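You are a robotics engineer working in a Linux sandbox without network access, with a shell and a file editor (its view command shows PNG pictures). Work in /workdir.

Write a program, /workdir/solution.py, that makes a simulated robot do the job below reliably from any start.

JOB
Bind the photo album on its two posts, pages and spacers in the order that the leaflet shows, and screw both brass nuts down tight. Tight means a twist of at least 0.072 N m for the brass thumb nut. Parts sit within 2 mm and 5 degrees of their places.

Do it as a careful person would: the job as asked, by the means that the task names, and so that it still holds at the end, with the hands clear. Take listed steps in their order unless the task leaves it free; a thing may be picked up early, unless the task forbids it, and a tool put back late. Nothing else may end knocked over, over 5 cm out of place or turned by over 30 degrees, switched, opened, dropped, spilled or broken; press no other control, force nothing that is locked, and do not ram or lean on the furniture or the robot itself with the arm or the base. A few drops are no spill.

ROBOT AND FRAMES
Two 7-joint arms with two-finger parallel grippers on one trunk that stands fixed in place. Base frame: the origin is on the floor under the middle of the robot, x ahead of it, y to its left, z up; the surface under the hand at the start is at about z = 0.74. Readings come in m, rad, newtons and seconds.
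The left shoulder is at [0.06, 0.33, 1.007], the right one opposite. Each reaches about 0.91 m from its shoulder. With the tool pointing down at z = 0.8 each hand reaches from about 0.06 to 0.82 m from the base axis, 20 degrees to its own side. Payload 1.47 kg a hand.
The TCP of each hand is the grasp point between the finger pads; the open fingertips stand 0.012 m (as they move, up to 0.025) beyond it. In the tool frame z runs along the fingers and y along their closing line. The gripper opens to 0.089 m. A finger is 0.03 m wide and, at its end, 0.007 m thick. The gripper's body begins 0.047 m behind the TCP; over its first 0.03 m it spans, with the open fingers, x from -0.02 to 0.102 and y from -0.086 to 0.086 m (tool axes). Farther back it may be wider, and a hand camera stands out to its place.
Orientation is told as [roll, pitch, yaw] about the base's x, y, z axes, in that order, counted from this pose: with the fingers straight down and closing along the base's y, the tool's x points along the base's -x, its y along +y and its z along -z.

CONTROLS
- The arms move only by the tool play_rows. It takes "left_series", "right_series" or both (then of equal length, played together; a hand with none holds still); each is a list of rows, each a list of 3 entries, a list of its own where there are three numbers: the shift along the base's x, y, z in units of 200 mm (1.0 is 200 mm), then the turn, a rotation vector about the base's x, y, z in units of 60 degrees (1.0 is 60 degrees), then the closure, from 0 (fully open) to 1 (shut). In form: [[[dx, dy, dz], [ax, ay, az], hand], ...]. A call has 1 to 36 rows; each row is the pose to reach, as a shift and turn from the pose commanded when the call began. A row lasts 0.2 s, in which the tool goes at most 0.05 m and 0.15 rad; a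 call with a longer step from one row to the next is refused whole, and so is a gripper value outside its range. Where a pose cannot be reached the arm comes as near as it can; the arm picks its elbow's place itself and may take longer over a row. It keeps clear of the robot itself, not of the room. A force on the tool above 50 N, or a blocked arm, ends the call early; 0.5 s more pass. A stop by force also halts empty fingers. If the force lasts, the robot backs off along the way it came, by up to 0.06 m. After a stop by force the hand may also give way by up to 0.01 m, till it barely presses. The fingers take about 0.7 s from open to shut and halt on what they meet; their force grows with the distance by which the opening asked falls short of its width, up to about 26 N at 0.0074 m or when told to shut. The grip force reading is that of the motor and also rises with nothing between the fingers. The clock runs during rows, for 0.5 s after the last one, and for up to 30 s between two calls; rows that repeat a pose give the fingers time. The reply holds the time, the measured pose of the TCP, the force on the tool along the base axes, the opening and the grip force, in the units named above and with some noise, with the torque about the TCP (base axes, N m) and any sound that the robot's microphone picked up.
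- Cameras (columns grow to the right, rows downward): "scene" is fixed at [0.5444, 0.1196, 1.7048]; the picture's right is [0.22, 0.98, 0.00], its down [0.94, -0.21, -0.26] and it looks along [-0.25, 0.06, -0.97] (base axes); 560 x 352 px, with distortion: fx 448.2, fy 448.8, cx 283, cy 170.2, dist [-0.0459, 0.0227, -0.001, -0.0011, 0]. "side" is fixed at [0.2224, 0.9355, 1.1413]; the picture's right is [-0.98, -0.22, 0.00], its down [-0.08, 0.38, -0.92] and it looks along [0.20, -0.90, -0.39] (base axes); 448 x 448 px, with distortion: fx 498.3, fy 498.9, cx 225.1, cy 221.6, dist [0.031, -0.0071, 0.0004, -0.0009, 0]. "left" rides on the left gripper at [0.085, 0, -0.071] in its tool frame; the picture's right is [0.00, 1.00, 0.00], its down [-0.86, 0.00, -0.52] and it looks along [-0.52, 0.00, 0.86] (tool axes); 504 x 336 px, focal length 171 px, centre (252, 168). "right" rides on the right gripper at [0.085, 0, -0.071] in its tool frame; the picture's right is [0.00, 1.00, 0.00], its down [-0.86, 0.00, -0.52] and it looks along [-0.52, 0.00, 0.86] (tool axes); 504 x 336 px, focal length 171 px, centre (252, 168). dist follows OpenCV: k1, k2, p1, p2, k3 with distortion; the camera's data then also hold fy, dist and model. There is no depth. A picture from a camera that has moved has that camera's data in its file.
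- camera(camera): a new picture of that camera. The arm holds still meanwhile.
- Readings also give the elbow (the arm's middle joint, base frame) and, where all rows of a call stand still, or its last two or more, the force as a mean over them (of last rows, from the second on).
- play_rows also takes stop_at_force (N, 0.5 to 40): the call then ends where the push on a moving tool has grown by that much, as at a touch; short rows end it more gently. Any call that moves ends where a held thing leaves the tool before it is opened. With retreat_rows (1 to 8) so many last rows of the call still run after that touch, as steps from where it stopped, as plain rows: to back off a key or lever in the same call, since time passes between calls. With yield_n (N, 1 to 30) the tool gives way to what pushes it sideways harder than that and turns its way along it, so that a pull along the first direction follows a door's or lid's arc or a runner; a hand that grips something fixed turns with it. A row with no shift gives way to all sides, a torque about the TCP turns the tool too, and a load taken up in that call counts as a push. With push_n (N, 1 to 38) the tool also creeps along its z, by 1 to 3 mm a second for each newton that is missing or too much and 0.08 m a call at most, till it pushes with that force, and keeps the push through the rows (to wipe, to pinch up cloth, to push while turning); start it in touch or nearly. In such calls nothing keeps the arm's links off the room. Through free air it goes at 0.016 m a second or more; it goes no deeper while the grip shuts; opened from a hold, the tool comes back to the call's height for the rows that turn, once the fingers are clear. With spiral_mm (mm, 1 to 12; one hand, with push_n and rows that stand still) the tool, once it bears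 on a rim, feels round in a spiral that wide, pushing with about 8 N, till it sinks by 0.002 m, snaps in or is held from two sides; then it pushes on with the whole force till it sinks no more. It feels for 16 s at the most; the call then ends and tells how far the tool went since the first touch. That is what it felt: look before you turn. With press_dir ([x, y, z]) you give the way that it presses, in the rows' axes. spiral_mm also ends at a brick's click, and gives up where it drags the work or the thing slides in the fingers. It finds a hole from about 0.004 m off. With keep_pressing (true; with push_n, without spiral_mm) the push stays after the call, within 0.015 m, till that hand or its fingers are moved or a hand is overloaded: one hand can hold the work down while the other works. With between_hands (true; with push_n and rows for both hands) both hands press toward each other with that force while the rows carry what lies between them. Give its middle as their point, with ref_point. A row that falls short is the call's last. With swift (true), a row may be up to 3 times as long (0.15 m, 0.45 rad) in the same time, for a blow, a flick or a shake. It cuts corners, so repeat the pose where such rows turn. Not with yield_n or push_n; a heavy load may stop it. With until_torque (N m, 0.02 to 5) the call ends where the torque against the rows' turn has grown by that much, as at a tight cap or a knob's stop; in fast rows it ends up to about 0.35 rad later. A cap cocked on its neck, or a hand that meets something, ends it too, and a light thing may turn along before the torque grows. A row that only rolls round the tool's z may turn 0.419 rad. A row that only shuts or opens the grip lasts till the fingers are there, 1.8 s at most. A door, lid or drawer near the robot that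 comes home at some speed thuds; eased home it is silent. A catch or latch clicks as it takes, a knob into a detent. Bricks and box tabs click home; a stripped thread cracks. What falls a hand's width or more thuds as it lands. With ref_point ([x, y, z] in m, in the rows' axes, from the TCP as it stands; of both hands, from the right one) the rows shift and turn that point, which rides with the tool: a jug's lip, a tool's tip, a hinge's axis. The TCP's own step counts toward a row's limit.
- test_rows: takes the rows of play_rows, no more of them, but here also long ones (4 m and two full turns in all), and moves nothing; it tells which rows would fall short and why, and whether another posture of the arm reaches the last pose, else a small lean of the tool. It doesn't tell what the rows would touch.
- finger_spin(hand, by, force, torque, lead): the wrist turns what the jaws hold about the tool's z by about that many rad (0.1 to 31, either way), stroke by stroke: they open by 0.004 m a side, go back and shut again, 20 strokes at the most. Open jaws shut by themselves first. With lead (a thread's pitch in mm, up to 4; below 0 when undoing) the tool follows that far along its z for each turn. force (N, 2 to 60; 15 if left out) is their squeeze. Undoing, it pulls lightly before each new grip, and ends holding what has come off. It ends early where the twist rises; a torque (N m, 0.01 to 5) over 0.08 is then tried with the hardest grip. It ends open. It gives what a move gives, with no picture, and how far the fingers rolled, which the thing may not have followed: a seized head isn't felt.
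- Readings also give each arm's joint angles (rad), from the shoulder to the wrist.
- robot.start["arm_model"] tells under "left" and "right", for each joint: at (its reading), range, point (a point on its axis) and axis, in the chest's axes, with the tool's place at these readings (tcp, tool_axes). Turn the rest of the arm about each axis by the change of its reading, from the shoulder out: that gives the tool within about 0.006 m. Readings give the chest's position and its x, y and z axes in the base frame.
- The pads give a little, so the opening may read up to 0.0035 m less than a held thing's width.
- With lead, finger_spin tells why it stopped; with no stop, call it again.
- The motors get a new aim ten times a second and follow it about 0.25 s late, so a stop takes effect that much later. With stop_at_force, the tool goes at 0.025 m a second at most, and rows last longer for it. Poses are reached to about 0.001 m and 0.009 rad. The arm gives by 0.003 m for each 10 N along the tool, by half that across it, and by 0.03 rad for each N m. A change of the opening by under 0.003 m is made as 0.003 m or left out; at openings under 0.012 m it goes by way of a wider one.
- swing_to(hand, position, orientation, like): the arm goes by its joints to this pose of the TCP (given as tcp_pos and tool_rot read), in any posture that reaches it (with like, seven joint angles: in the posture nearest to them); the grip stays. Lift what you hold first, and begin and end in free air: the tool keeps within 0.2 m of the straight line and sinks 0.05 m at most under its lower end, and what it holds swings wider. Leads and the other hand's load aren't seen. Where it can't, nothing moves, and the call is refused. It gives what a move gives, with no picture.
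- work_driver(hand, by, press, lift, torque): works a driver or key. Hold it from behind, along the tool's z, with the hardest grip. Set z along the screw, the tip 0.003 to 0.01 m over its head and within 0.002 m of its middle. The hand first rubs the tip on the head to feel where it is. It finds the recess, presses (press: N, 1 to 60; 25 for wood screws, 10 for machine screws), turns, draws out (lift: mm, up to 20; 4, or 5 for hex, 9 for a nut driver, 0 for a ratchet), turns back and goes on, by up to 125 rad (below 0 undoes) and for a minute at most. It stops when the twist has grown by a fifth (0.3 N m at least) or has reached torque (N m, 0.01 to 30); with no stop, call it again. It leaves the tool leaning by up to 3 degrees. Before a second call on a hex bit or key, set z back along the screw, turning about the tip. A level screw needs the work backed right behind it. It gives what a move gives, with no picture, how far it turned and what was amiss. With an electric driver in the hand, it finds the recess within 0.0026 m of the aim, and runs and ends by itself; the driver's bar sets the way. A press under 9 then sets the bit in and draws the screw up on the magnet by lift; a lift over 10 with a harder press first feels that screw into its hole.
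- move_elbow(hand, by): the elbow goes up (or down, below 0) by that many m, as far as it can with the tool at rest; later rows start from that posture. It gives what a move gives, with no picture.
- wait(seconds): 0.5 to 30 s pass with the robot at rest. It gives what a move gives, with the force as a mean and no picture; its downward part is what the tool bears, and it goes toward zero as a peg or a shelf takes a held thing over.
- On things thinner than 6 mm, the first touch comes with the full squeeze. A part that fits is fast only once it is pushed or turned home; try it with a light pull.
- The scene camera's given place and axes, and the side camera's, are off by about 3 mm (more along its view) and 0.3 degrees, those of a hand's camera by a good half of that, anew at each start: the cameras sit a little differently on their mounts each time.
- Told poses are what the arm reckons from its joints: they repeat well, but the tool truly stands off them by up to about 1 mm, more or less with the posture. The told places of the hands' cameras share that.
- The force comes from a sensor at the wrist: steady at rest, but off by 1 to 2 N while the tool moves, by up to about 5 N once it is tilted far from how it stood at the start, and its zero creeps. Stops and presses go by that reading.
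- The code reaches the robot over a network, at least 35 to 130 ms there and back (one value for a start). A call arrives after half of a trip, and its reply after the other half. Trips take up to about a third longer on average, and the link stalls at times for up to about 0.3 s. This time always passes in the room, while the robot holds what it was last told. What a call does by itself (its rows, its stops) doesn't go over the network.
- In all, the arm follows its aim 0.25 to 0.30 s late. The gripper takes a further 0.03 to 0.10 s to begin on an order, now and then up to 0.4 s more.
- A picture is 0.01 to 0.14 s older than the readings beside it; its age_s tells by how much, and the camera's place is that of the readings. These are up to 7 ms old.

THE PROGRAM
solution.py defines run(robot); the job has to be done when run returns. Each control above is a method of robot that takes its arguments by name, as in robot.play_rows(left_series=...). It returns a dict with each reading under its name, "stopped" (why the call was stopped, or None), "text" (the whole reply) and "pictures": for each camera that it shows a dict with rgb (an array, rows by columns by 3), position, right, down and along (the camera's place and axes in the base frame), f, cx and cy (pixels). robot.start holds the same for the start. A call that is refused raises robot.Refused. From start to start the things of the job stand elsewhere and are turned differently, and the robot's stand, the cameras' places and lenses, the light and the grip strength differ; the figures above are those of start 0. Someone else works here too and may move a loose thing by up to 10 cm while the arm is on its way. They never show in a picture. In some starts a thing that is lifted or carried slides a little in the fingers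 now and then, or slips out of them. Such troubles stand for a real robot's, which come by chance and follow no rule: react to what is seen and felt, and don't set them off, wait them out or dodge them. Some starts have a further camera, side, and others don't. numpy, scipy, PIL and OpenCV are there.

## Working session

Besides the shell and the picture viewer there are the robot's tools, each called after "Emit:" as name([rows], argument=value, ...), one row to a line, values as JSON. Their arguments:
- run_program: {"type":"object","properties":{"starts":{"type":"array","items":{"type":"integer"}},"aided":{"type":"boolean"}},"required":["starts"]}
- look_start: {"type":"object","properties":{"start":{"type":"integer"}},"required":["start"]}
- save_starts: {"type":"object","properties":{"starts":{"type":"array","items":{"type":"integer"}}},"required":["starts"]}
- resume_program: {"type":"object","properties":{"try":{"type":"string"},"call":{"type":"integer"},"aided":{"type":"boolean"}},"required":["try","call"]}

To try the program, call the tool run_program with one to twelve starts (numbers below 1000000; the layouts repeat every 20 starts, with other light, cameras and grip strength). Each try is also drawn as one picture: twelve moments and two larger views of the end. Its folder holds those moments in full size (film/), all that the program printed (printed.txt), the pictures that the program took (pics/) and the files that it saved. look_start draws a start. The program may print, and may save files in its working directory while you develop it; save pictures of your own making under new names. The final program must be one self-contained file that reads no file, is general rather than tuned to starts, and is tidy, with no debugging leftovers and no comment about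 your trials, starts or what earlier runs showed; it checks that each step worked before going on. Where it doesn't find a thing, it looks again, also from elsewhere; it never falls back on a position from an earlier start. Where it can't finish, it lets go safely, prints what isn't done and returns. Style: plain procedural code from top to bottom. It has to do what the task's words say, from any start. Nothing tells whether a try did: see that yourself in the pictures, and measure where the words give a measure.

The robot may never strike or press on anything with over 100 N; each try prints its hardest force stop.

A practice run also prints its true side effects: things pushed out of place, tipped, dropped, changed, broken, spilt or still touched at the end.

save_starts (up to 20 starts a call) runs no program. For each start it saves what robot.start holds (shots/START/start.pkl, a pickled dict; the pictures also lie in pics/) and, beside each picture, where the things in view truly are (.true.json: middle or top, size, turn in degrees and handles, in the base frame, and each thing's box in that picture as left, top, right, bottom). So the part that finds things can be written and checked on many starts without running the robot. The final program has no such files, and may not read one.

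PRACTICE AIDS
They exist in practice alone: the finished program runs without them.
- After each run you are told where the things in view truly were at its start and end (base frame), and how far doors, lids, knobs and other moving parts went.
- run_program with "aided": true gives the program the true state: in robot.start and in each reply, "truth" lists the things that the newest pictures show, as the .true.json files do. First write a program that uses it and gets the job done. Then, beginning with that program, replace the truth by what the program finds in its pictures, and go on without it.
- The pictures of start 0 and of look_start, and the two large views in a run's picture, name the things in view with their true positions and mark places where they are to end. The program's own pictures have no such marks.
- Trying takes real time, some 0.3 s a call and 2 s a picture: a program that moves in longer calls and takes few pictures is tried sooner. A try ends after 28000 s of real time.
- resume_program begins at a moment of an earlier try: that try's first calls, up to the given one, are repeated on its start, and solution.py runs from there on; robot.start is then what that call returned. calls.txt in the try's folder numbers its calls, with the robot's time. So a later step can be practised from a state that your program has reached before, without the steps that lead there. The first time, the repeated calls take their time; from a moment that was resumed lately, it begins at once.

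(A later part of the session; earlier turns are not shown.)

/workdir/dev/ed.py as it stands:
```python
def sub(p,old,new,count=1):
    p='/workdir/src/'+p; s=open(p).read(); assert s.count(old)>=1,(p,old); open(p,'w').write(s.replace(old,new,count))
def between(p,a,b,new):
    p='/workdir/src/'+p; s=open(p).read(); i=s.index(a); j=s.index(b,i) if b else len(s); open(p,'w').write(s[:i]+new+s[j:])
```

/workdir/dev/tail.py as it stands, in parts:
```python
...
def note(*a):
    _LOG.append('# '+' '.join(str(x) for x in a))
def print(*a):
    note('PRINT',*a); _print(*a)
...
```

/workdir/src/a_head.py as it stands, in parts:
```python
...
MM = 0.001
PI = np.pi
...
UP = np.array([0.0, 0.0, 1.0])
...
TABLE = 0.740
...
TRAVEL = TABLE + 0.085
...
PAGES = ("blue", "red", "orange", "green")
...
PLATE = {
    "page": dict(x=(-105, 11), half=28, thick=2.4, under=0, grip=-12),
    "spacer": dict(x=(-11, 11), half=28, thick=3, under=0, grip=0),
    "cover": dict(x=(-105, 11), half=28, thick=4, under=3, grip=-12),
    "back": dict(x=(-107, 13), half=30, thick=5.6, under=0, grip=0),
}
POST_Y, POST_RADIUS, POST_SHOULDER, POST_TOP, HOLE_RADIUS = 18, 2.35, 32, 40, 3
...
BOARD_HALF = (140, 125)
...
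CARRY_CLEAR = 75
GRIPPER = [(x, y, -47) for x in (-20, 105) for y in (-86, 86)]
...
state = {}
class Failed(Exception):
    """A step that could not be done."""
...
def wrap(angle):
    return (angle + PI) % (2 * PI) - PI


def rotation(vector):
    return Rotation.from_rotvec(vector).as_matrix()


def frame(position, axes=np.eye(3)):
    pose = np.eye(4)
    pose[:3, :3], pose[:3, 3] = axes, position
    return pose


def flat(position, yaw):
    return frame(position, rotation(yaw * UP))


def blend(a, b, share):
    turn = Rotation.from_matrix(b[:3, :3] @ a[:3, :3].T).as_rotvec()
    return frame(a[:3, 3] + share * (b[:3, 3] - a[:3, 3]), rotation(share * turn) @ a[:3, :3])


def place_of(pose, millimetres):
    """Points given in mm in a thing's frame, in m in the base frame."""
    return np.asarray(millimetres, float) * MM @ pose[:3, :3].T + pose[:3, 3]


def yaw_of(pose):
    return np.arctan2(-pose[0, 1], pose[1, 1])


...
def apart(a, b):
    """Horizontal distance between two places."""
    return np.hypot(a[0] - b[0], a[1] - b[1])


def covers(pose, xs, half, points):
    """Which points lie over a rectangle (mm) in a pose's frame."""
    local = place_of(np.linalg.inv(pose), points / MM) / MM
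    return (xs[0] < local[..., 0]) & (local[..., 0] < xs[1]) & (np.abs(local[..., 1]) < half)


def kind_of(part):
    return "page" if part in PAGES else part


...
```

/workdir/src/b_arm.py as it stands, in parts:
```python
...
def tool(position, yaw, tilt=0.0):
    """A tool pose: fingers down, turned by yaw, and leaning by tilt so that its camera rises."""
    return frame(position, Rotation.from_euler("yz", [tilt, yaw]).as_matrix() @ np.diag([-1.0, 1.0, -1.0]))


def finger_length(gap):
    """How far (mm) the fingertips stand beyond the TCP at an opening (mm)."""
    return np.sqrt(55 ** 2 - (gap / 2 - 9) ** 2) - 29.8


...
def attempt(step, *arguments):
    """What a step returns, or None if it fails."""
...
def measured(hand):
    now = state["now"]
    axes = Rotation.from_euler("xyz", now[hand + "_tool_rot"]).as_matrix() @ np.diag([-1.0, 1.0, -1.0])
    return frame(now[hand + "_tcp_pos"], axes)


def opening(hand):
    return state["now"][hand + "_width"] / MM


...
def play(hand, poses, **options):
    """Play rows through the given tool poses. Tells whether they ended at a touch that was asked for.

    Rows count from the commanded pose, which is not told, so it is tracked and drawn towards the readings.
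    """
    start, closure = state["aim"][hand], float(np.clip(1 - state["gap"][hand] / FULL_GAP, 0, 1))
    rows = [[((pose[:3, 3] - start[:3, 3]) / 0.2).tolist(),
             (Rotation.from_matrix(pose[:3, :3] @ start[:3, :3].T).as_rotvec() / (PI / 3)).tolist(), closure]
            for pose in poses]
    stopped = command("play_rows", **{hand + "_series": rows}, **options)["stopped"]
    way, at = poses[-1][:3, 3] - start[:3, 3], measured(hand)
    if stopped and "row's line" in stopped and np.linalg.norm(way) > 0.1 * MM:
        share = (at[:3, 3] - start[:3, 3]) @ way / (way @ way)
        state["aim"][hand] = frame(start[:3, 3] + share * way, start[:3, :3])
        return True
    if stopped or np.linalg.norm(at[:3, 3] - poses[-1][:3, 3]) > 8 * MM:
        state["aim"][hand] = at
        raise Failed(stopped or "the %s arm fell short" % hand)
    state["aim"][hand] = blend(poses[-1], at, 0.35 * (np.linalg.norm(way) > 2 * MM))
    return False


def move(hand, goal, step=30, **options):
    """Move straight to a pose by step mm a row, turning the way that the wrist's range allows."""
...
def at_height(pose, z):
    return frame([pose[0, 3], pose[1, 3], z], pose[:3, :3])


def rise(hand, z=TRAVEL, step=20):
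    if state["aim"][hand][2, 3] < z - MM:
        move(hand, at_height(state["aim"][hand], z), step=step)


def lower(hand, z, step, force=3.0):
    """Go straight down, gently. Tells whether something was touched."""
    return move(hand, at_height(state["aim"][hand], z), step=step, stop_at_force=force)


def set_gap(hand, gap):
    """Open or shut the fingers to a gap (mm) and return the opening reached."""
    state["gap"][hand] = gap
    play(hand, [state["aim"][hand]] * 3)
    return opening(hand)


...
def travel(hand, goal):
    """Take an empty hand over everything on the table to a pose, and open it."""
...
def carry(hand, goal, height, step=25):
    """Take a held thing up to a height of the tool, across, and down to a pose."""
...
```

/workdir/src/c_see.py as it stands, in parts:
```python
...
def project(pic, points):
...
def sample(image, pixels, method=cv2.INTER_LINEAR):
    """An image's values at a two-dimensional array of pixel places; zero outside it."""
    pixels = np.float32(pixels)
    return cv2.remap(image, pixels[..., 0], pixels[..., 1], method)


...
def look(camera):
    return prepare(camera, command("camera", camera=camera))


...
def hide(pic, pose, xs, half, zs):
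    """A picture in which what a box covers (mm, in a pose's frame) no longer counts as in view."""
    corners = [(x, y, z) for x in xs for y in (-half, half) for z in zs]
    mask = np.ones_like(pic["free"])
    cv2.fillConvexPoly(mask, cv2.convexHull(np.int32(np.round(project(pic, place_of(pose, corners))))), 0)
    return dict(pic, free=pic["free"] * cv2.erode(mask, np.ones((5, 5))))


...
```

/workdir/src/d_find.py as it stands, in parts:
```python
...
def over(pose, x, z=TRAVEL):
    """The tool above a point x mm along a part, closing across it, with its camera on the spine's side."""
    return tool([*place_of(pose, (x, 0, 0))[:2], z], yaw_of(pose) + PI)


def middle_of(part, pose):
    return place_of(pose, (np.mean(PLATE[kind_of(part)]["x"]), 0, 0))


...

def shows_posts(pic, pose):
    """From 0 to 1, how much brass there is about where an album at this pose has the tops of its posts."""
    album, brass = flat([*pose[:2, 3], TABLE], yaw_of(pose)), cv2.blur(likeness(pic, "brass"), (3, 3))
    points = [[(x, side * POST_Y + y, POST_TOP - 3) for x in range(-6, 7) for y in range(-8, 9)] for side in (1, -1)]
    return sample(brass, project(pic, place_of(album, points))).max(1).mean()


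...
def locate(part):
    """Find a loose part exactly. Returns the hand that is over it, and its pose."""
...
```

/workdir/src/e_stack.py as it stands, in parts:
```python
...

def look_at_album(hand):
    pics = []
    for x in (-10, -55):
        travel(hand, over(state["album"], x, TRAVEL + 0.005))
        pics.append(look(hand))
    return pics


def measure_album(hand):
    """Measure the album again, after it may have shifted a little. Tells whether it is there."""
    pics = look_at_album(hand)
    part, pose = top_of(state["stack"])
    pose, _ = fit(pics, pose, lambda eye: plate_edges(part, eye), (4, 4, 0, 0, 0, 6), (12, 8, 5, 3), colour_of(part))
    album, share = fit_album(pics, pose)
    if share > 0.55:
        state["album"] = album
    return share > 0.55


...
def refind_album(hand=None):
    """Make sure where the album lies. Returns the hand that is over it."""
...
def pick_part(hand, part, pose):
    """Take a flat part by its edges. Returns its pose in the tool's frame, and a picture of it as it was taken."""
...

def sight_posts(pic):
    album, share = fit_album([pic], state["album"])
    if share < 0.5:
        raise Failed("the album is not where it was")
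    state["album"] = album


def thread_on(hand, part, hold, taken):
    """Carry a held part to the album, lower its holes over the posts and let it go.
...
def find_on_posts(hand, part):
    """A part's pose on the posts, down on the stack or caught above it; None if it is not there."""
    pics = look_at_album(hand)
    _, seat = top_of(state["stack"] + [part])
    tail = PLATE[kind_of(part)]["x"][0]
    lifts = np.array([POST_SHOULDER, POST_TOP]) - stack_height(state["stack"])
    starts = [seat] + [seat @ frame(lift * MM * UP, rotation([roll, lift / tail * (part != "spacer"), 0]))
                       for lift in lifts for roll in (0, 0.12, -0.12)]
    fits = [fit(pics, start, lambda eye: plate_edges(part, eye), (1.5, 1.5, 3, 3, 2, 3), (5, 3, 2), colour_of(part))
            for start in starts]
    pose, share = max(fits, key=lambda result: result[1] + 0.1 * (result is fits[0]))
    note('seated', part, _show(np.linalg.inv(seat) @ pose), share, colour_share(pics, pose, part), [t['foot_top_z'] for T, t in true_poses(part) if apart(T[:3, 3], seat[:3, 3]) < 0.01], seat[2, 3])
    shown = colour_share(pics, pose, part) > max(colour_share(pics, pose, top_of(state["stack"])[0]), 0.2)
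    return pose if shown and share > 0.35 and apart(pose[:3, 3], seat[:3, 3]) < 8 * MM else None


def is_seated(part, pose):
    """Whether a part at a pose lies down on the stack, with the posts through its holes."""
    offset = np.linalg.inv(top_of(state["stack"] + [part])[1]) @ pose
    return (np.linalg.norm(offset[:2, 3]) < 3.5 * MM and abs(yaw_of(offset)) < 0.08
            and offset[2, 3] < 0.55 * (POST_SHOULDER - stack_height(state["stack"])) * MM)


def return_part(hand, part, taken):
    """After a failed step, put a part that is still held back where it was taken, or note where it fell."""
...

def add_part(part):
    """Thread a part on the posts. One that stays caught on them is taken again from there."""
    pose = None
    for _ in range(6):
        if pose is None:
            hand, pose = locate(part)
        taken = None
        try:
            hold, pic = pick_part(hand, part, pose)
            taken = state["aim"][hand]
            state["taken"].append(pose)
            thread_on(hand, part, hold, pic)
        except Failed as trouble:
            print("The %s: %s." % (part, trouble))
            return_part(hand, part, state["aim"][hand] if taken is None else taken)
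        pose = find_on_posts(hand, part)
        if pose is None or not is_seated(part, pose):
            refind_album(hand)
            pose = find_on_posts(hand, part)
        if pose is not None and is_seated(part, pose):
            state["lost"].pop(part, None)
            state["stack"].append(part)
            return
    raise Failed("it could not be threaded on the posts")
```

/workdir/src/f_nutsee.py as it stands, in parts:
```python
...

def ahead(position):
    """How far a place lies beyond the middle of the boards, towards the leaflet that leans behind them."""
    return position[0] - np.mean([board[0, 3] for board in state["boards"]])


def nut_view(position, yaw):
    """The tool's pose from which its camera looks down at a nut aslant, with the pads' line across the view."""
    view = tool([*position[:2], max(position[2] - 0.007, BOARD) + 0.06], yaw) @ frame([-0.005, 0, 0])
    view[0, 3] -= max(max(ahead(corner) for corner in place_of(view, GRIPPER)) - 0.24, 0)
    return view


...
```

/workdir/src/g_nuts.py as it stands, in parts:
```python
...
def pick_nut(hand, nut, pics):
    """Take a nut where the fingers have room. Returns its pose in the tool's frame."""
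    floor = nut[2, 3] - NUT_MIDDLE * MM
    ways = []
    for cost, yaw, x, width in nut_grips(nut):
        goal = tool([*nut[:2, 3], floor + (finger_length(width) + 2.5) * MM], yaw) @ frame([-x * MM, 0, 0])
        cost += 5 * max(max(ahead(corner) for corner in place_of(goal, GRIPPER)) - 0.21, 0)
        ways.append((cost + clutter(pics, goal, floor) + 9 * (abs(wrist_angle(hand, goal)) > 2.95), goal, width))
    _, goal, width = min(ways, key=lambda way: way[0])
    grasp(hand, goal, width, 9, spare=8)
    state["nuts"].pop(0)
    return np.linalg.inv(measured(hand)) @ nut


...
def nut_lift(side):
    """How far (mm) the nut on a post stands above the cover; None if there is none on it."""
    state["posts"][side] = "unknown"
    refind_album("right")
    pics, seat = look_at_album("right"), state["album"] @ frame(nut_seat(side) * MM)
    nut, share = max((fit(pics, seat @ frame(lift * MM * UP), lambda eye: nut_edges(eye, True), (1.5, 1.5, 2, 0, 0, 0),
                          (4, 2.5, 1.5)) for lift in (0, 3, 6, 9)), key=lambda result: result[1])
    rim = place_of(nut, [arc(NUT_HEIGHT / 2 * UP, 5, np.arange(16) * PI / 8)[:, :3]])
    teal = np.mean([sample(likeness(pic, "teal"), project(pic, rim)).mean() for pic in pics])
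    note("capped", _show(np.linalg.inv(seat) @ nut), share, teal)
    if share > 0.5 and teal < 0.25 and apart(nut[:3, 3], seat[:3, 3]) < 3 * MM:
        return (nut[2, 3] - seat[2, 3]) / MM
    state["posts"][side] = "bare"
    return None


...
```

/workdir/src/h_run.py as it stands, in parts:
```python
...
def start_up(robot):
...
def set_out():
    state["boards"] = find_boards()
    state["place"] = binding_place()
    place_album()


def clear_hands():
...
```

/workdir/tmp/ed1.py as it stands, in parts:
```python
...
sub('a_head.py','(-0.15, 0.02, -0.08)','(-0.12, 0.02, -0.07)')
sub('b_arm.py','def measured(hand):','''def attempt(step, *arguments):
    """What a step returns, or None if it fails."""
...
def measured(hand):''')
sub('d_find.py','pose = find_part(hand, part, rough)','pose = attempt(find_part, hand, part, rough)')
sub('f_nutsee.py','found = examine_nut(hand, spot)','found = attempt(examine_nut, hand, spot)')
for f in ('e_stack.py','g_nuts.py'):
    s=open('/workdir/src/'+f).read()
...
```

```bash
cd /workdir; cat dev/e9.py dev/trace.py dev/tail.py dev/sum.sh dev/off.py dev/ed.py dev/sheet.py tmp/t9.py; ls runs | tail -20
```

```text
# ---- stress test: let things go at a random point of a carry
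import sys as _sys
_rng=None; _plan={}
_move=move
def move(hand, goal, step=30, **options):
    global _rng
    if _rng is None: _rng=np.random.default_rng(int(abs(state["now"]["left_tcp_pos"][0])*1e5+abs(state["now"]["right_tcp_pos"][1])*1e4)+_SEED)
    names=[]; f=_sys._getframe(1)
    while f: names.append(f.f_code.co_name); f=f.f_back
    job=[n for n in names if n in ('thread_on','put_on_post','move_album')]
    start=state["aim"][hand]
    if job and is_holding(hand) and not options and 'grasp' not in names and 'let_go' not in names and job[0] in _JOBS:
        key=(job[0],len(state["stack"]),tuple(state["posts"].values()))
        way=np.linalg.norm(goal[:3,3]-start[:3,3])
        if key not in _plan: _plan[key]=_rng.uniform(0.3,6.8 if job[0]!='move_album' else 3.5)
        if _plan[key] is not None:
            cost=way/(step*MM)*0.2+0.3
            if cost>_plan[key]:
                share=_plan[key]/cost; _plan[key]=None
                _move(hand, blend(start,goal,share), step)
                gap=state["gap"][hand]; set_gap(hand,opening(hand)+4); set_gap(hand,gap)
                note("DROP",key,_show(np.linalg.inv(state["album"])@measured(hand)),names[:3])
                raise Failed("test drop")
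            _plan[key]-=cost
    return _move(hand, goal, step, **options)
_SEED=0; _JOBS=('thread_on','put_on_post','move_album')
TRACE=['locate','is_seated','find_on_posts','thread_on','centre_on','fit_album','calibrate','grasp','fit_held','find_part','fit_nut','find_board','examine_nut','pick_nut','loose_nuts','hole_depth','binding_place','put_on_post','droop','nut_lift','shows_posts','measure_album','find_album','spin']


# ======== development recorder ========
import pickle, traceback, time
np.set_printoptions(precision=2, suppress=True, linewidth=200)
_NAME={'blue':'lake page','red':'poppies page','orange':'sunset page','green':'daisies page','spacer':'spacer strip','cover':'album cover','back':'album back'}
_PICS=[]; _LOG=[]; _print=print
def note(*a):
    _LOG.append('# '+' '.join(str(x) for x in a))
def print(*a):
    note('PRINT',*a); _print(*a)
def _brief(r,h):
    return f"p{(np.array(r[h+'_tcp_pos'])*1e3).round(1).tolist()} r{r[h+'_tool_rot']} F{r[h+'_ft_force']} T{r[h+'_wrist_torque']} w{r[h+'_width']*1e3:.1f} g{r[h+'_grasp_force']} j3={r[h+'_joint angles'][2]:.2f} j7={r[h+'_joint angles'][6]:.2f}"
class _Proxy:
    def __init__(s,robot): s._r=robot; s.start=robot.start; s.Refused=robot.Refused; s.n=0
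    def __getattr__(s,name):
        def call(**k):
            import sys
            f=sys._getframe(1); chain=[]
            while f and len(chain)<6:
                if f.f_code.co_name not in ('command','play','run','<listcomp>','<genexpr>','wrapped'): chain.append(f.f_code.co_name)
                if f.f_code.co_name=='run': break
                f=f.f_back
            tag='<'.join(chain)
            s.n+=1
            try: r=getattr(s._r,name)(**k)
            except Exception as e:
                _LOG.append(f'{s.n} {name} {tag} REFUSED {e}'); raise
            r0=r; r={**state['now'],**r}
            if name=='camera' and not _PICS: _LOG.append(str(list(r0))+r0['text'][:600])
            h=k.get('hand') or ('left' if 'left_series' in k else 'right' if 'right_series' in k else None)
            opts={a:b for a,b in k.items() if not a.endswith('_series') and a not in ('hand','like','position','orientation')}
            line=f"{s.n} t{r['clock']:.1f} {name} {tag} {opts or ''}"
            if h: line+=f" {h[0].upper()} "+_brief(r,h)
            if name=='play_rows' and not r['stopped']:
                g=state['aim'][h][:3,3]+np.array(k[h+'_series'][-1][0])*0.2; line+=f" E{((np.array(r[h+'_tcp_pos'])-g)*1e3).round(1).tolist()}"
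            if name=='camera':
                line+=f" PIC{len(_PICS)}"
                _PICS.append(dict(tag=f"{s.n} {tag}",cam=k['camera'],pic=r['pictures'][k['camera']],state={a:b for a,b in r.items() if a!='pictures'},
                    mount=dict(state.get('mount',{})),balance=dict(state.get('balance',{})),album=state.get('album'),stack=list(state.get('stack',[]))))
            if r['stopped']: line+=' STOP:'+r['stopped'][:160]
            _LOG.append(line)
            if name!='camera':
                for l in r['text'].split('\n'):
                    if l.strip() and not l.startswith(('left_','right_','chest','clock','stops so','left joints','right joints')) and not (r['stopped'] and r['stopped'][:30] in l): _LOG.append('      > '+l[:400])
            return r0
        return call
def true_poses(part):
    tr=state['now'].get('truth') or []
    out=[]
    for t in tr:
        if t['name']==_NAME.get(part,'brass thumb nut'):
            off={'page':52,'spacer':0,'cover':47,'back':47}.get(kind_of(part),0)
            T=flat(t['centre'],np.radians(t['yaw']+90)); out.append((flat(place_of(T,(off,0,0)),yaw_of(T)),t))
    return out
def _show(p): return f"{(p[:3,3]*1e3).round(1).tolist()} yaw {np.degrees(yaw_of(p)):.1f} lean {np.degrees(lean_of(p)):.1f}"
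def _fmt(x):
    if isinstance(x,np.ndarray) and x.shape==(4,4): return _show(x)
    if isinstance(x,(tuple,list)): return '('+', '.join(_fmt(y) for y in x)+')'
    if isinstance(x,dict): return 'pic' if 'rgb' in x else '{'+', '.join(f'{a}: {_fmt(b)}' for a,b in x.items())+'}'
    if isinstance(x,(float,np.floating)): return f'{x:.4g}'
    if isinstance(x,np.ndarray): return str(x.round(4).tolist()) if x.size<10 else 'array'
    return str(x)[:40]
def _trace(name):
    fn=globals().get(name)
    if not fn: return
    def wrapped(*a,**k):
        try: r=fn(*a,**k)
        except Failed as e:
            note(name,[x for x in a if isinstance(x,str)],'FAILED',e); raise
        parts=[x for x in a if isinstance(x,str) and x in _NAME] or (['nut'] if 'nut' in name else ['back'] if 'album' in name else [])
        p=r[0] if isinstance(r,tuple) and len(r) else r
        extra=''
        if parts and isinstance(p,np.ndarray) and p.shape==(4,4) and true_poses(parts[0]):
            T,t=min(true_poses(parts[0]),key=lambda q: apart(q[0][:3,3],p[:3,3]))
            extra=f" | true {_show(T)} tilt {t['tilt']}"
        note(name,[x for x in a if isinstance(x,str)],'->',_fmt(r)+extra)
        return r
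    globals()[name]=wrapped
for _n in TRACE: _trace(_n)
_run=run
def run(robot):
    t0=time.process_time()
    try: _run(_Proxy(robot))
    except Exception:
        _LOG.append(traceback.format_exc()); _print(traceback.format_exc()[-1200:])
    _print('clock %.0f cpu %.0f pics %d'%(state['now']['clock'],time.process_time()-t0,len(_PICS)))
    open('log.txt','w').write('\n'.join(_LOG)+'\n')
    pickle.dump(_PICS,open('pics.pkl','wb'))
#!/bin/bash
# brief of runs: sum.sh 025
for d in /workdir/runs/$1_start*; do
 echo "== $(basename $d) $(tail -n1 $d/printed.txt)"
 grep -E "PRINT|leant|Traceback|Error|REFUSED|thud|crack" $d/log.txt | cut -c1-${2:-170} | uniq | head -${3:-12}
 echo "   probes: $(grep '# probe' $d/log.txt | awk '{ if ($3=="nut") printf "n%s ", $NF; else printf "%s", substr($NF,1,1)=="o" ? "o " : substr($NF,1,1) }')"
 echo "   spins: $(grep '# spin' $d/log.txt | sed -E 's/.*\(([0-9.e-]+), (.).*/\1\2/' | tr '\n' ' ')"
done
"""offline harness: exec src, load recorded pictures"""
import sys,glob,pickle,time,os
sys.path.insert(0,'/workdir/dev')
for f in sorted(glob.glob('/workdir/src/[a-z]_*.py')): exec(compile(open(f).read(),f,'exec'))
from sheet import sheet
np.set_printoptions(precision=2,suppress=True,linewidth=200)
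NAME={'blue':'lake page','red':'poppies page','orange':'sunset page','green':'daisies page','spacer':'spacer strip','cover':'album cover','back':'album back'}
_c={}
def rec(run):
    if run not in _c:
        if len(_c)>3: _c.clear()
        _c[run]=pickle.load(open(f'/workdir/runs/{run}/pics.pkl','rb'))
    return _c[run]
def get(run,k):
    P=rec(run)[k]
    state.update(now=P['state'],mount=P['mount'],balance=dict(P['balance']),album=P.get('album'),stack=P.get('stack'))
    return prepare(P['cam'],{'pictures':{P['cam']:P['pic']}})
def tposes(part):
    out=[]
    for t in state['now'].get('truth') or []:
        if t['name']==NAME.get(part,'brass thumb nut'):
            off={'page':52,'spacer':0,'cover':47,'back':47}.get(kind_of(part),0)
            T=flat(t['centre'],np.radians(t['yaw']+90)); out.append((flat(place_of(T,(off,0,0)),yaw_of(T)),t))
    return out
def crop(pic,box,s=5,marks=(),gain=1.0):
    x0,y0,x1,y1=[int(v) for v in box]
    im=cv2.copyMakeBorder(pic['rgb'],200,200,200,200,cv2.BORDER_CONSTANT)[y0+200:y1+200,x0+200:x1+200]
    im=np.uint8(np.clip(255*(im/255.)**(1/gain),0,255))
    im=cv2.resize(im,None,fx=s,fy=s,interpolation=cv2.INTER_CUBIC)
    for pts,col in marks:
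        for p in project(pic,pts).reshape(-1,2):
            cv2.circle(im,(int(((p[0]-x0+0.5)*s-0.5)*16),int(((p[1]-y0+0.5)*s-0.5)*16)),14,col,-1,cv2.LINE_AA,4)
    return im
def around(pic,point,w,h):
    c=project(pic,point); return (c[0]-w/2,c[1]-h/2,c[0]-w/2+w,c[1]-h/2+h)
def show(p): return f"{(p[:3,3]*1e3).round(1).tolist()} yaw {np.degrees(yaw_of(p)):.1f} roll {np.degrees(p[2,1]):.1f} pitch {np.degrees(-p[2,0]):.1f}"
def eye_of(pic,pose): return place_of(np.linalg.inv(pose),pic['position']/MM)/MM
def sub(p,old,new,count=1):
    p='/workdir/src/'+p; s=open(p).read(); assert s.count(old)>=1,(p,old); open(p,'w').write(s.replace(old,new,count))
def between(p,a,b,new):
    p='/workdir/src/'+p; s=open(p).read(); i=s.index(a); j=s.index(b,i) if b else len(s); open(p,'w').write(s[:i]+new+s[j:])
import sys,pickle,cv2,numpy as np
def sheet(ims,cols,out,scale=1.0):
    ims=[cv2.resize(i,None,fx=scale,fy=scale,interpolation=cv2.INTER_CUBIC if scale>1 else cv2.INTER_AREA) for i in ims]
    H=max(i.shape[0] for i in ims);W=max(i.shape[1] for i in ims)
    ims=[np.pad(i,((0,H-i.shape[0]),(0,W-i.shape[1]),(0,0))) for i in ims]
    while len(ims)%cols: ims.append(ims[0]*0)
    cv2.imwrite(out,np.vstack([np.hstack(ims[k:k+cols]) for k in range(0,len(ims),cols)])[...,::-1])
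if __name__=='__main__':
    P=pickle.load(open(sys.argv[1]+'/pics.pkl','rb'))
    idx=eval(sys.argv[2]); 
    ims=[]
    for i in idx:
        im=P[i]['pic']['rgb'].copy(); cv2.putText(im,f"{i} {P[i]['tag']}",(3,330),0,0.4,(255,255,0),1); ims.append(im)
    sheet(ims,int(sys.argv[3]),'/workdir/tmp/a.png',float(sys.argv[4]))
exec(open('/workdir/dev/off.py').read())
import re
ims=[]
for run in sys.argv[1:]:
    L=open(f'/workdir/runs/{run}/log.txt').read().split('\n')
    ks=[(i,int(m.group(1))) for i,l in enumerate(L) for m in [re.search(r'look<find_part.*PIC(\d+)',l)] if m]
    i,k=ks[-1]
    print(run); print('\n'.join(l[:230] for l in L[i+1:i+12] if l.startswith('#') or 'grasp' in l))
    ims+=[cv2.resize(rec(run)[j]['pic']['rgb'][60:300,100:400],None,fx=1.3,fy=1.3) for j in (k-1,k)]
cv2.imwrite('tmp/a.png',np.vstack([np.hstack(ims[::2]),np.hstack(ims[1::2])])[...,::-1])
031_start5
031_start6
031_start9
032_start11
032_start13
032_start14
032_start3
032_start7
032_start8
033_start11
033_start14
033_start15
033_start16
033_start17
033_start18
033_start8
034_start20
034_start21
034_start26
034_start27
```

```bash
cd /workdir; cat > build.sh <<'EOF'
#!/bin/bash
# usage: build.sh [final | extra dev file]
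cd /workdir
if [ "$1" = final ]; then cat src/[a-z]_*.py | grep -vE '^\s*note\(' > solution.py
else ( cat src/[a-z]_*.py; for f in "$@"; do cat $f; done; cat dev/trace.py dev/tail.py ) > solution.py; fi
python3 -m py_compile solution.py && wc -l solution.py
EOF
./build.sh final; grep -nE "note\(|_show|true_poses" solution.py; python3 tmp/t9.py 034_start20 034_start21 034_start27 | cut -c1-200
```

```text
1511 solution.py
034_start20
# find spacer [440.1, 70.8, 748.6] yaw -5.3 lean 0.4 0.7012195121951219
# find_part ['left', 'spacer'] -> [440.1, 70.8, 748.6] yaw -5.3 lean 0.4 | true [441.0, 71.0, 755.0] yaw -4.0 lean 0.0 tilt 17
# locate ['spacer'] -> (left, [440.1, 70.8, 748.6] yaw -5.3 lean 0.4)
228 t266.6 play_rows move<move<grasp<pick_part<add_part  L p[440.0, 70.8, 820.2] r[-0.005, 0.004, 3.049] F[-0.1, 0.1, 0.0] T[-0.02, -0.04, -0.01] w66.0 g0.0 j3=0.01 j7=0.52 E[-0.1, 0.0, 0.1]
229 t268.1 play_rows move<move<grasp<pick_part<add_part  L p[439.9, 70.9, 782.6] r[-0.005, 0.004, 3.049] F[0.0, 0.2, 0.0] T[-0.02, -0.02, 0.0] w66.0 g0.1 j3=0.01 j7=0.52 E[-0.2, 0.1, 0.2]
230 t269.7 play_rows move<move<lower<grasp<pick_part<add_part {'stop_at_force': 3.0} L p[440.0, 70.5, 778.5] r[0.003, -0.002, 3.049] F[-0.3, 0.5, 0.9] T[-0.04, -0.02, -0.02] w66.0 g0.0 j3=0.01 j7=0.50
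# grasp ['left'] FAILED the fingers came down on something
# PRINT The spacer: the fingers came down on something.
034_start21
# find cover [434.0, 21.4, 743.9] yaw -10.8 lean 2.2 0.9692982456140351
# find_part ['left', 'cover'] -> [434.0, 21.4, 743.9] yaw -10.8 lean 2.2 | true [433.1, 20.0, 742.0] yaw -11.0 lean 0.0 tilt 2
# locate ['cover'] -> (left, [434.0, 21.4, 743.9] yaw -10.8 lean 2.2)
589 t712.7 play_rows move<move<grasp<pick_part<add_part  L p[422.8, 24.1, 819.9] r[0.0, 0.0, 2.953] F[0.7, 0.2, 0.1] T[-0.02, 0.1, -0.02] w65.6 g0.0 j3=0.17 j7=0.56 E[0.6, 0.5, -0.1]
590 t714.4 play_rows move<move<grasp<pick_part<add_part  L p[422.1, 23.2, 774.7] r[-0.002, -0.002, 2.951] F[0.9, 0.2, 0.2] T[0.0, 0.11, -0.01] w66.0 g0.1 j3=0.16 j7=0.58 E[-0.1, -0.4, 0.3]
591 t716.2 play_rows move<move<lower<grasp<pick_part<add_part {'stop_at_force': 3.0} L p[421.8, 23.1, 767.8] r[0.0, 0.0, 2.951] F[0.8, 0.7, 0.5] T[-0.04, 0.12, -0.02] w65.6 g0.2 j3=0.15 j7=0.59 STOP:s
# grasp ['left'] FAILED the fingers came down on something
# PRINT The cover: the fingers came down on something.
034_start27
# find orange [580.2, 361.3, 750.0] yaw -0.2 lean 0.7 0.8428571428571429
# find_part ['left', 'orange'] -> [580.2, 361.3, 750.0] yaw -0.2 lean 0.7 | true [581.0, 359.1, 756.0] yaw -1.0 lean 0.0 tilt 11
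# locate ['orange'] -> (left, [580.2, 361.3, 750.0] yaw -0.2 lean 0.7)
315 t390.6 play_rows move<move<grasp<pick_part<add_part  L p[568.4, 361.2, 820.0] r[0.0, -0.002, 3.138] F[-0.2, -0.1, 0.1] T[0.0, 0.0, 0.0] w66.0 g0.0 j3=0.91 j7=0.32 E[0.2, -0.1, 0.1]
316 t392.0 play_rows move<move<grasp<pick_part<add_part  L p[568.3, 361.0, 782.7] r[0.0, -0.002, 3.138] F[-0.3, -0.1, 0.3] T[0.0, -0.01, 0.01] w66.0 g0.0 j3=0.85 j7=0.38 E[0.1, -0.3, 0.3]
317 t393.9 play_rows move<move<lower<grasp<pick_part<add_part {'stop_at_force': 3.0} L p[568.3, 361.6, 775.2] r[-0.002, -0.002, 3.138] F[-0.4, -0.1, 0.6] T[-0.02, 0.01, 0.01] w66.0 g0.0 j3=0.83 j7=0.3
# grasp ['left'] FAILED the fingers came down on something
# PRINT The orange: the fingers came down on something.
```

View /workdir/tmp/a.png

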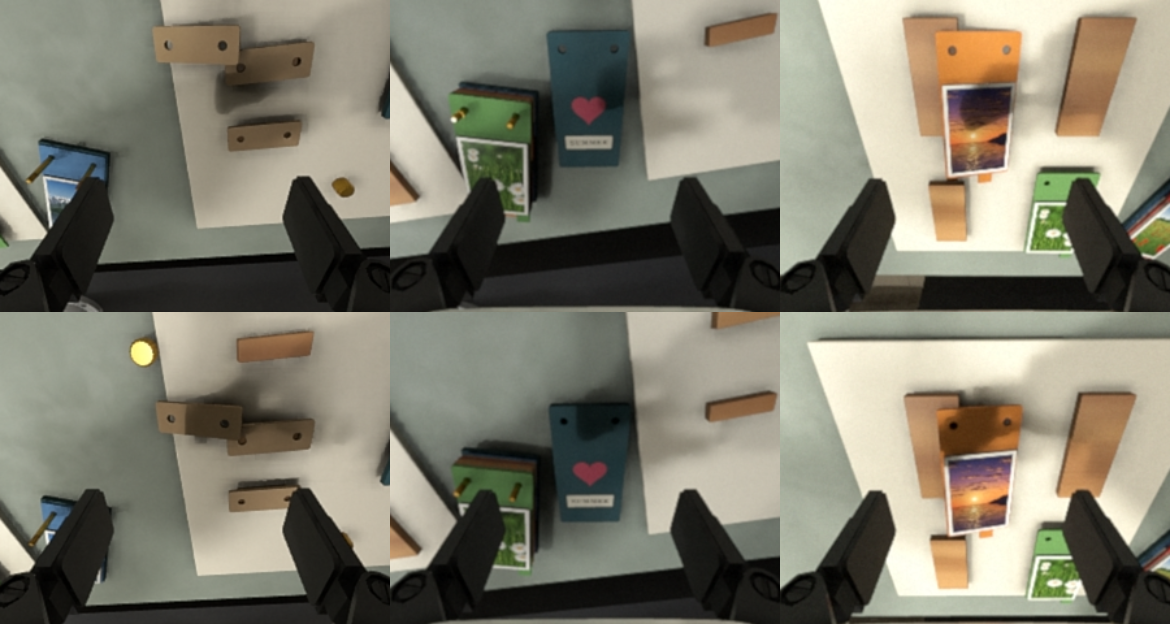

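View /workdir/start0/pics/000_scene.png

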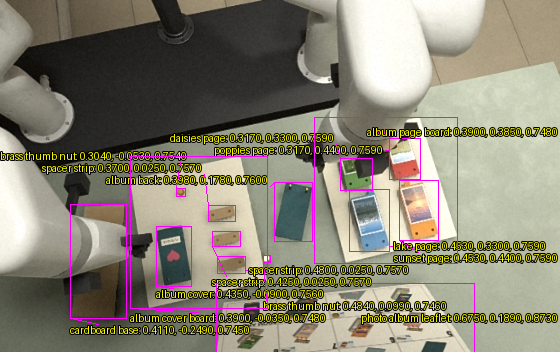

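Emit:
run_program(starts=[40,41])

```text
start 40: the program ran to its end; ended at 897 s after 392 calls; force stops 0; side effects: none; picture: runs/035_start40/film.png
truly, at the start (base frame, m): album back middle [0.398, 0.178, 0.76], turned 65.0 degrees; lake page middle [0.453, 0.33, 0.759], turned -90.0 degrees; spacer strip middle [0.48, 0.025, 0.757], turned -90.0 degrees; poppies page middle [0.317, 0.44, 0.759], turned -90.0 degrees; spacer strip middle [0.425, 0.025, 0.757], turned -90.0 degrees; sunset page middle [0.453, 0.44, 0.759], turned -90.0 degrees; spacer strip middle [0.37, 0.025, 0.757], turned -90.0 degrees; daisies page middle [0.317, 0.33, 0.759], turned -90.0 degrees; album cover middle [0.435, -0.09, 0.756], turned -90.0 degrees; brass thumb nut middle [0.304, -0.053, 0.754], turned -146.0 degrees; brass thumb nut middle [0.484, 0.099, 0.746], turned -150.0 degrees; cardboard base middle [0.411, -0.249, 0.745], turned 81.0 degrees; album cover board middle [0.39, -0.035, 0.748], turned -90.0 degrees; album page board middle [0.39, 0.385, 0.748], turned -90.0 degrees; photo album leaflet middle [0.675, 0.189, 0.873], turned -97.0 degrees
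truly, at the end (base frame, m): album back middle [0.312, 0.201, 0.76], turned -120.0 degrees; lake page middle [0.308, 0.203, 0.749], turned -119.0 degrees; spacer strip middle [0.353, 0.178, 0.75], turned -119.0 degrees; poppies page middle [0.308, 0.203, 0.754], turned -119.0 degrees; spacer strip middle [0.353, 0.178, 0.755], turned -119.0 degrees; sunset page middle [0.307, 0.204, 0.76], turned -120.0 degrees; spacer strip middle [0.353, 0.179, 0.761], turned -120.0 degrees; daisies page middle [0.308, 0.204, 0.765], turned -120.0 degrees; album cover middle [0.313, 0.202, 0.768], turned -120.0 degrees; brass thumb nut middle [0.344, 0.162, 0.778], turned 156.0 degrees; brass thumb nut middle [0.362, 0.194, 0.778], turned -119.0 degrees; cardboard base middle [0.411, -0.249, 0.745], turned 81.0 degrees; album page board middle [0.39, 0.385, 0.748], turned -90.0 degrees; album cover board middle [0.39, -0.035, 0.748], turned -90.0 degrees; photo album leaflet middle [0.675, 0.189, 0.873], turned -97.0 degrees
The album is bound and both nuts are tight.

start 41: the program ran to its end; ended at 891 s after 385 calls; force stops 0; side effects: none; picture: runs/035_start41/film.png
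truly, at the start (base frame, m): album back middle [0.465, 0.07, 0.76], turned 167.0 degrees; lake page middle [0.503, 0.23, 0.759], turned -90.0 degrees; spacer strip middle [0.536, -0.077, 0.757], turned -90.0 degrees; poppies page middle [0.367, 0.34, 0.759], turned -90.0 degrees; spacer strip middle [0.481, -0.077, 0.757], turned -90.0 degrees; sunset page middle [0.503, 0.34, 0.759], turned -90.0 degrees; spacer strip middle [0.426, -0.077, 0.757], turned -90.0 degrees; daisies page middle [0.367, 0.23, 0.759], turned -90.0 degrees; album cover middle [0.491, -0.192, 0.756], turned -90.0 degrees; brass thumb nut middle [0.337, -0.158, 0.754], turned 176.0 degrees; brass thumb nut middle [0.372, -0.239, 0.754], turned 34.0 degrees; album page board middle [0.44, 0.285, 0.748], turned -90.0 degrees; cardboard base middle [0.426, -0.344, 0.745], turned 91.0 degrees; album cover board middle [0.446, -0.137, 0.748], turned -90.0 degrees; photo album leaflet middle [0.744, 0.009, 0.873], turned -99.0 degrees
truly, at the end (base frame, m): album back middle [0.368, 0.102, 0.76], turned -115.0 degrees; lake page middle [0.363, 0.104, 0.749], turned -115.0 degrees; spacer strip middle [0.41, 0.083, 0.755], turned -115.0 degrees; poppies page middle [0.363, 0.104, 0.754], turned -114.0 degrees; spacer strip middle [0.41, 0.082, 0.75], turned -115.0 degrees; sunset page middle [0.363, 0.104, 0.76], turned -114.0 degrees; spacer strip middle [0.41, 0.083, 0.761], turned -114.0 degrees; daisies page middle [0.363, 0.104, 0.765], turned -115.0 degrees; album cover middle [0.368, 0.103, 0.768], turned -115.0 degrees; brass thumb nut middle [0.418, 0.099, 0.778], turned 118.0 degrees; brass thumb nut middle [0.403, 0.066, 0.778], turned -22.0 degrees; cardboard base middle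 [0.426, -0.344, 0.745], turned 91.0 degrees; album cover board middle [0.446, -0.137, 0.748], turned -90.0 degrees; album page board middle [0.44, 0.285, 0.748], turned -90.0 degrees
The album is bound and both nuts are tight.
```

```bash
cd /workdir; cat > tmp/p1.py <<'EOF'
exec(open('/workdir/dev/ed.py').read())
between('e_stack.py','def look_at_album(hand):','def measure_album','')
sub('e_stack.py','pics = look_at_album(hand)','pics = look_along(hand, state["album"])',5)
sub('g_nuts.py','look_at_album("right")','look_along("right", state["album"])')
sub('d_find.py','def shows_posts(','''def look_along(hand, pose):
    """Two close pictures of a flat part, or of the album, from different places."""
    pics = []
    for x in (-10, -55):
        travel(hand, over(pose, x, TRAVEL + 0.005))
        pics.append(look(hand))
    return pics


def ahead(points):
    """How far places lie beyond the middle of the boards, towards the leaflet that leans behind them."""
    return points[..., 0] - np.mean([board[0, 3] for board in state["boards"]])


def shows_posts(''')
between('f_nutsee.py','def ahead(position):','def nut_view','')
sub('f_nutsee.py','max(max(ahead(corner) for corner in place_of(view, GRIPPER)) - 0.24, 0)','max(ahead(place_of(view, GRIPPER)).max() - 0.24, 0)')
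sub('g_nuts.py','max(max(ahead(corner) for corner in place_of(goal, GRIPPER)) - 0.21, 0)','max(ahead(place_of(goal, GRIPPER)).max() - 0.21, 0)')
sub('e_stack.py','def sight_posts(pic):','''def relief(pics, points):
    """Roughly how high (mm) things stand at some places: the boards, whatever is coloured, and the album.

    What lies beyond the work place counts as high, too.
    """
    x, y = BOARD_HALF
    heights = 8.0 * np.any([covers(board, (-x, x), y, points) for board in state["boards"]], 0)
    tops = np.dstack([points[..., :2], TABLE + (heights + 8) * MM])
    seen = [sample(pic["free"], project(pic, tops)) > 0.99 for pic in pics]
    pale = [sample(pic["hsv"][..., 1], project(pic, tops)) < 0.33 for pic in pics]
    heights += 8 * (np.any(seen, 0) & ~np.any(np.logical_and(seen, pale), 0))
    heights[covers(state["album"], (-110, 15), 32, points)] = 30
    heights[covers(state["album"], (-6, 6), 24, points) | (np.abs(ahead(points) - 0.01) > 0.15)] = POST_TOP
    return heights


def way_out(pics, part, pose):
    """The shift that takes a part to where it lies level with room for the fingers, and up against nothing."""
    plate, pose = PLATE[kind_of(part)], flat(pose[:3, 3], yaw_of(pose))
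    (tail, head), half = plate["x"], plate["half"]
    pics = [hide(pic, pose, (tail - 2 - 10 * (part in PAGES), head + 2), half + 2, (-2, 8)) for pic in pics]
    body = place_of(pose, [(x, y, 0) for x in np.arange(tail, head + 1, 5.5) for y in range(-half, half + 1, 7)])
    band = place_of(pose, [(plate["grip"] + x, y, 0) for x in range(-18, 19, 6) for y in range(-45, 46, 5)])
    ways = []
    for heading in np.arange(24) * PI / 12:
        shifts = np.arange(0, 0.1, 0.003)[:, None, None] * [np.cos(heading), np.sin(heading), 0]
        under, around = relief(pics, body + shifts), relief(pics, band + shifts)
        rises = np.diff(under, axis=0, prepend=under[:1]) > 4
        costs = 0.1 * np.cumsum((rises & ~covers(pose, (tail + 1, head - 1), half - 1, body + shifts)).sum(1))
        for weight, heights in ((1, under), (3, around)):
            costs += weight * (np.abs(heights - np.median(heights, axis=1)[:, None]) > 4).mean(1)
        costs += 2 * np.linalg.norm(shifts[:, 0], axis=1) + 0.3 * (np.median(around, axis=1) > 20)
        ways += list(zip(costs, shifts[:, 0]))[4:]
    note("way_out", min(ways, key=lambda way: way[0]))
    return min(ways, key=lambda way: way[0])[1]


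def draw_clear(hand, part, pose):
    """Press the fingertips lightly on a part that the fingers cannot get beside, and slide it into the clear."""
    shift = way_out(look_along(hand, pose), part, pose)
    state["lost"][part] = flat(pose[:3, 3] + shift, yaw_of(pose))
    above = over(pose, np.mean(PLATE[kind_of(part)]["x"]))
    move(hand, above)
    set_gap(hand, 14)
    move(hand, at_height(above, middle_of(part, pose)[2] + (finger_length(14) + 20) * MM), step=15)
    lower(hand, TABLE + finger_length(14) * MM, 2, 2)
    move(hand, frame(shift) @ state["aim"][hand], step=2.5, push_n=4)
    state["aim"][hand] = measured(hand)
    rise(hand, step=10)


def sight_posts(pic):''')
between('e_stack.py','def add_part(part):',None,'''def add_part(part):
    """Thread a part on the posts.

    One that stays caught on them is taken again from there, and one that lies awkwardly is first drawn clear.
    """
    pose, missed, homes = None, None, {}
    for _ in range(12):
        if pose is None:
            hand, pose = locate(part)
            if missed is not None and apart(pose[:3, 3], missed[:3, 3]) < 0.01:
                attempt(draw_clear, hand, part, pose)
                hand, pose = locate(part)
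        missed = pose
        try:
            hold, pic = pick_part(hand, part, pose)
            missed = None
            homes.setdefault(hand, state["aim"][hand])
            state["taken"].append(pose)
            thread_on(hand, part, hold, pic)
        except Failed as trouble:
            print("The %s: %s." % (part, trouble))
            return_part(hand, part, homes[hand] if missed is None else state["aim"][hand])
        pose = find_on_posts(hand, part)
        if pose is None or not is_seated(part, pose):
            refind_album(hand)
            pose = find_on_posts(hand, part)
        if pose is not None and is_seated(part, pose):
            state["lost"].pop(part, None)
            state["stack"].append(part)
            return
        if missed is not None and part != "spacer":
            pose = None
    raise Failed("it could not be threaded on the posts")


''')
sub('e_stack.py','''    starts = [seat] + [seat @ frame(lift * MM * UP, rotation([roll, lift / tail * (part != "spacer"), 0]))
                       for lift in lifts for roll in (0, 0.12, -0.12)]
''','''    starts = [seat @ frame([x * MM, 0, 0]) for x in (0, -14, -20, -26)]
    starts += [seat @ frame(lift * MM * UP, rotation([roll, lift / tail * (part != "spacer"), 0]))
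               for lift in lifts for roll in (0, 0.12, -0.12)]
''')
sub('b_arm.py','''    if stopped or np.linalg.norm(at[:3, 3] - poses[-1][:3, 3]) > 8 * MM:''','''    if stopped or (np.linalg.norm(at[:3, 3] - poses[-1][:3, 3]) > 8 * MM and "push_n" not in options):''')
EOF
python3 tmp/p1.py; grep -n "look_at_album" src/*; 
cat > dev/e10.py <<'EOF'


# ---- stress test: drop one part again and again, and take it again
def run(robot):
    start_up(robot)
    rng=np.random.default_rng(int(abs(state["now"]["left_tcp_pos"][0])*1e5+abs(state["now"]["right_tcp_pos"][1])*1e4)+_SEED)
    set_out()
    part=_PARTS[rng.integers(len(_PARTS))]
    res=[]; home=None
    for trial in range(_N):
        missed=None; tries=''
        for k in range(5):
            hand,pose=locate(part)
            if missed is not None and apart(pose[:3,3],missed[:3,3])<0.01:
                tries+='D'
                attempt(draw_clear,hand,part,pose)
                want=state["lost"][part]
                hand,pose2=locate(part)
                note("DRAG",part,"asked",((want-pose)[:2,3]/MM).round(0),"got",((pose2-pose)[:2,3]/MM).round(0),"turn",round(np.degrees(wrap(yaw_of(pose2)-yaw_of(pose)))))
                pose=pose2
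            missed=pose
            try:
                hold,pic=pick_part(hand,part,pose); missed=None; tries+='o'; break
            except Failed as e:
                print(e); tries+='x'
                return_part(hand,part,state["aim"][hand])
        res.append(tries); note("TRIAL",trial,tries)
        if missed is not None: break
        if home is None: home=state["aim"][hand]
        state["taken"].append(pose)
        goal=blend(at_height(home,0.83),over(state["album"],-52,0.83),rng.uniform(0.1,0.8))
        goal=tool(goal[:3,3]+[*rng.uniform(-0.012,0.012,2),0],yaw_of(goal))
        goal[2,3]=TABLE+(CARRY_CLEAR+18)*MM
        try:
            carry(hand,goal,goal[2,3])
            set_gap(hand,opening(hand)+4); set_gap(hand,48)
        except Failed as e: print(e)
        return_part(hand,part,home)
    print(part,' '.join(res))
    clear_hands()
_SEED=0; _N=9; _PARTS=('blue','orange','green','spacer','spacer','cover')
EOF
./build.sh dev/e10.py
```

```text
1711 solution.py
```

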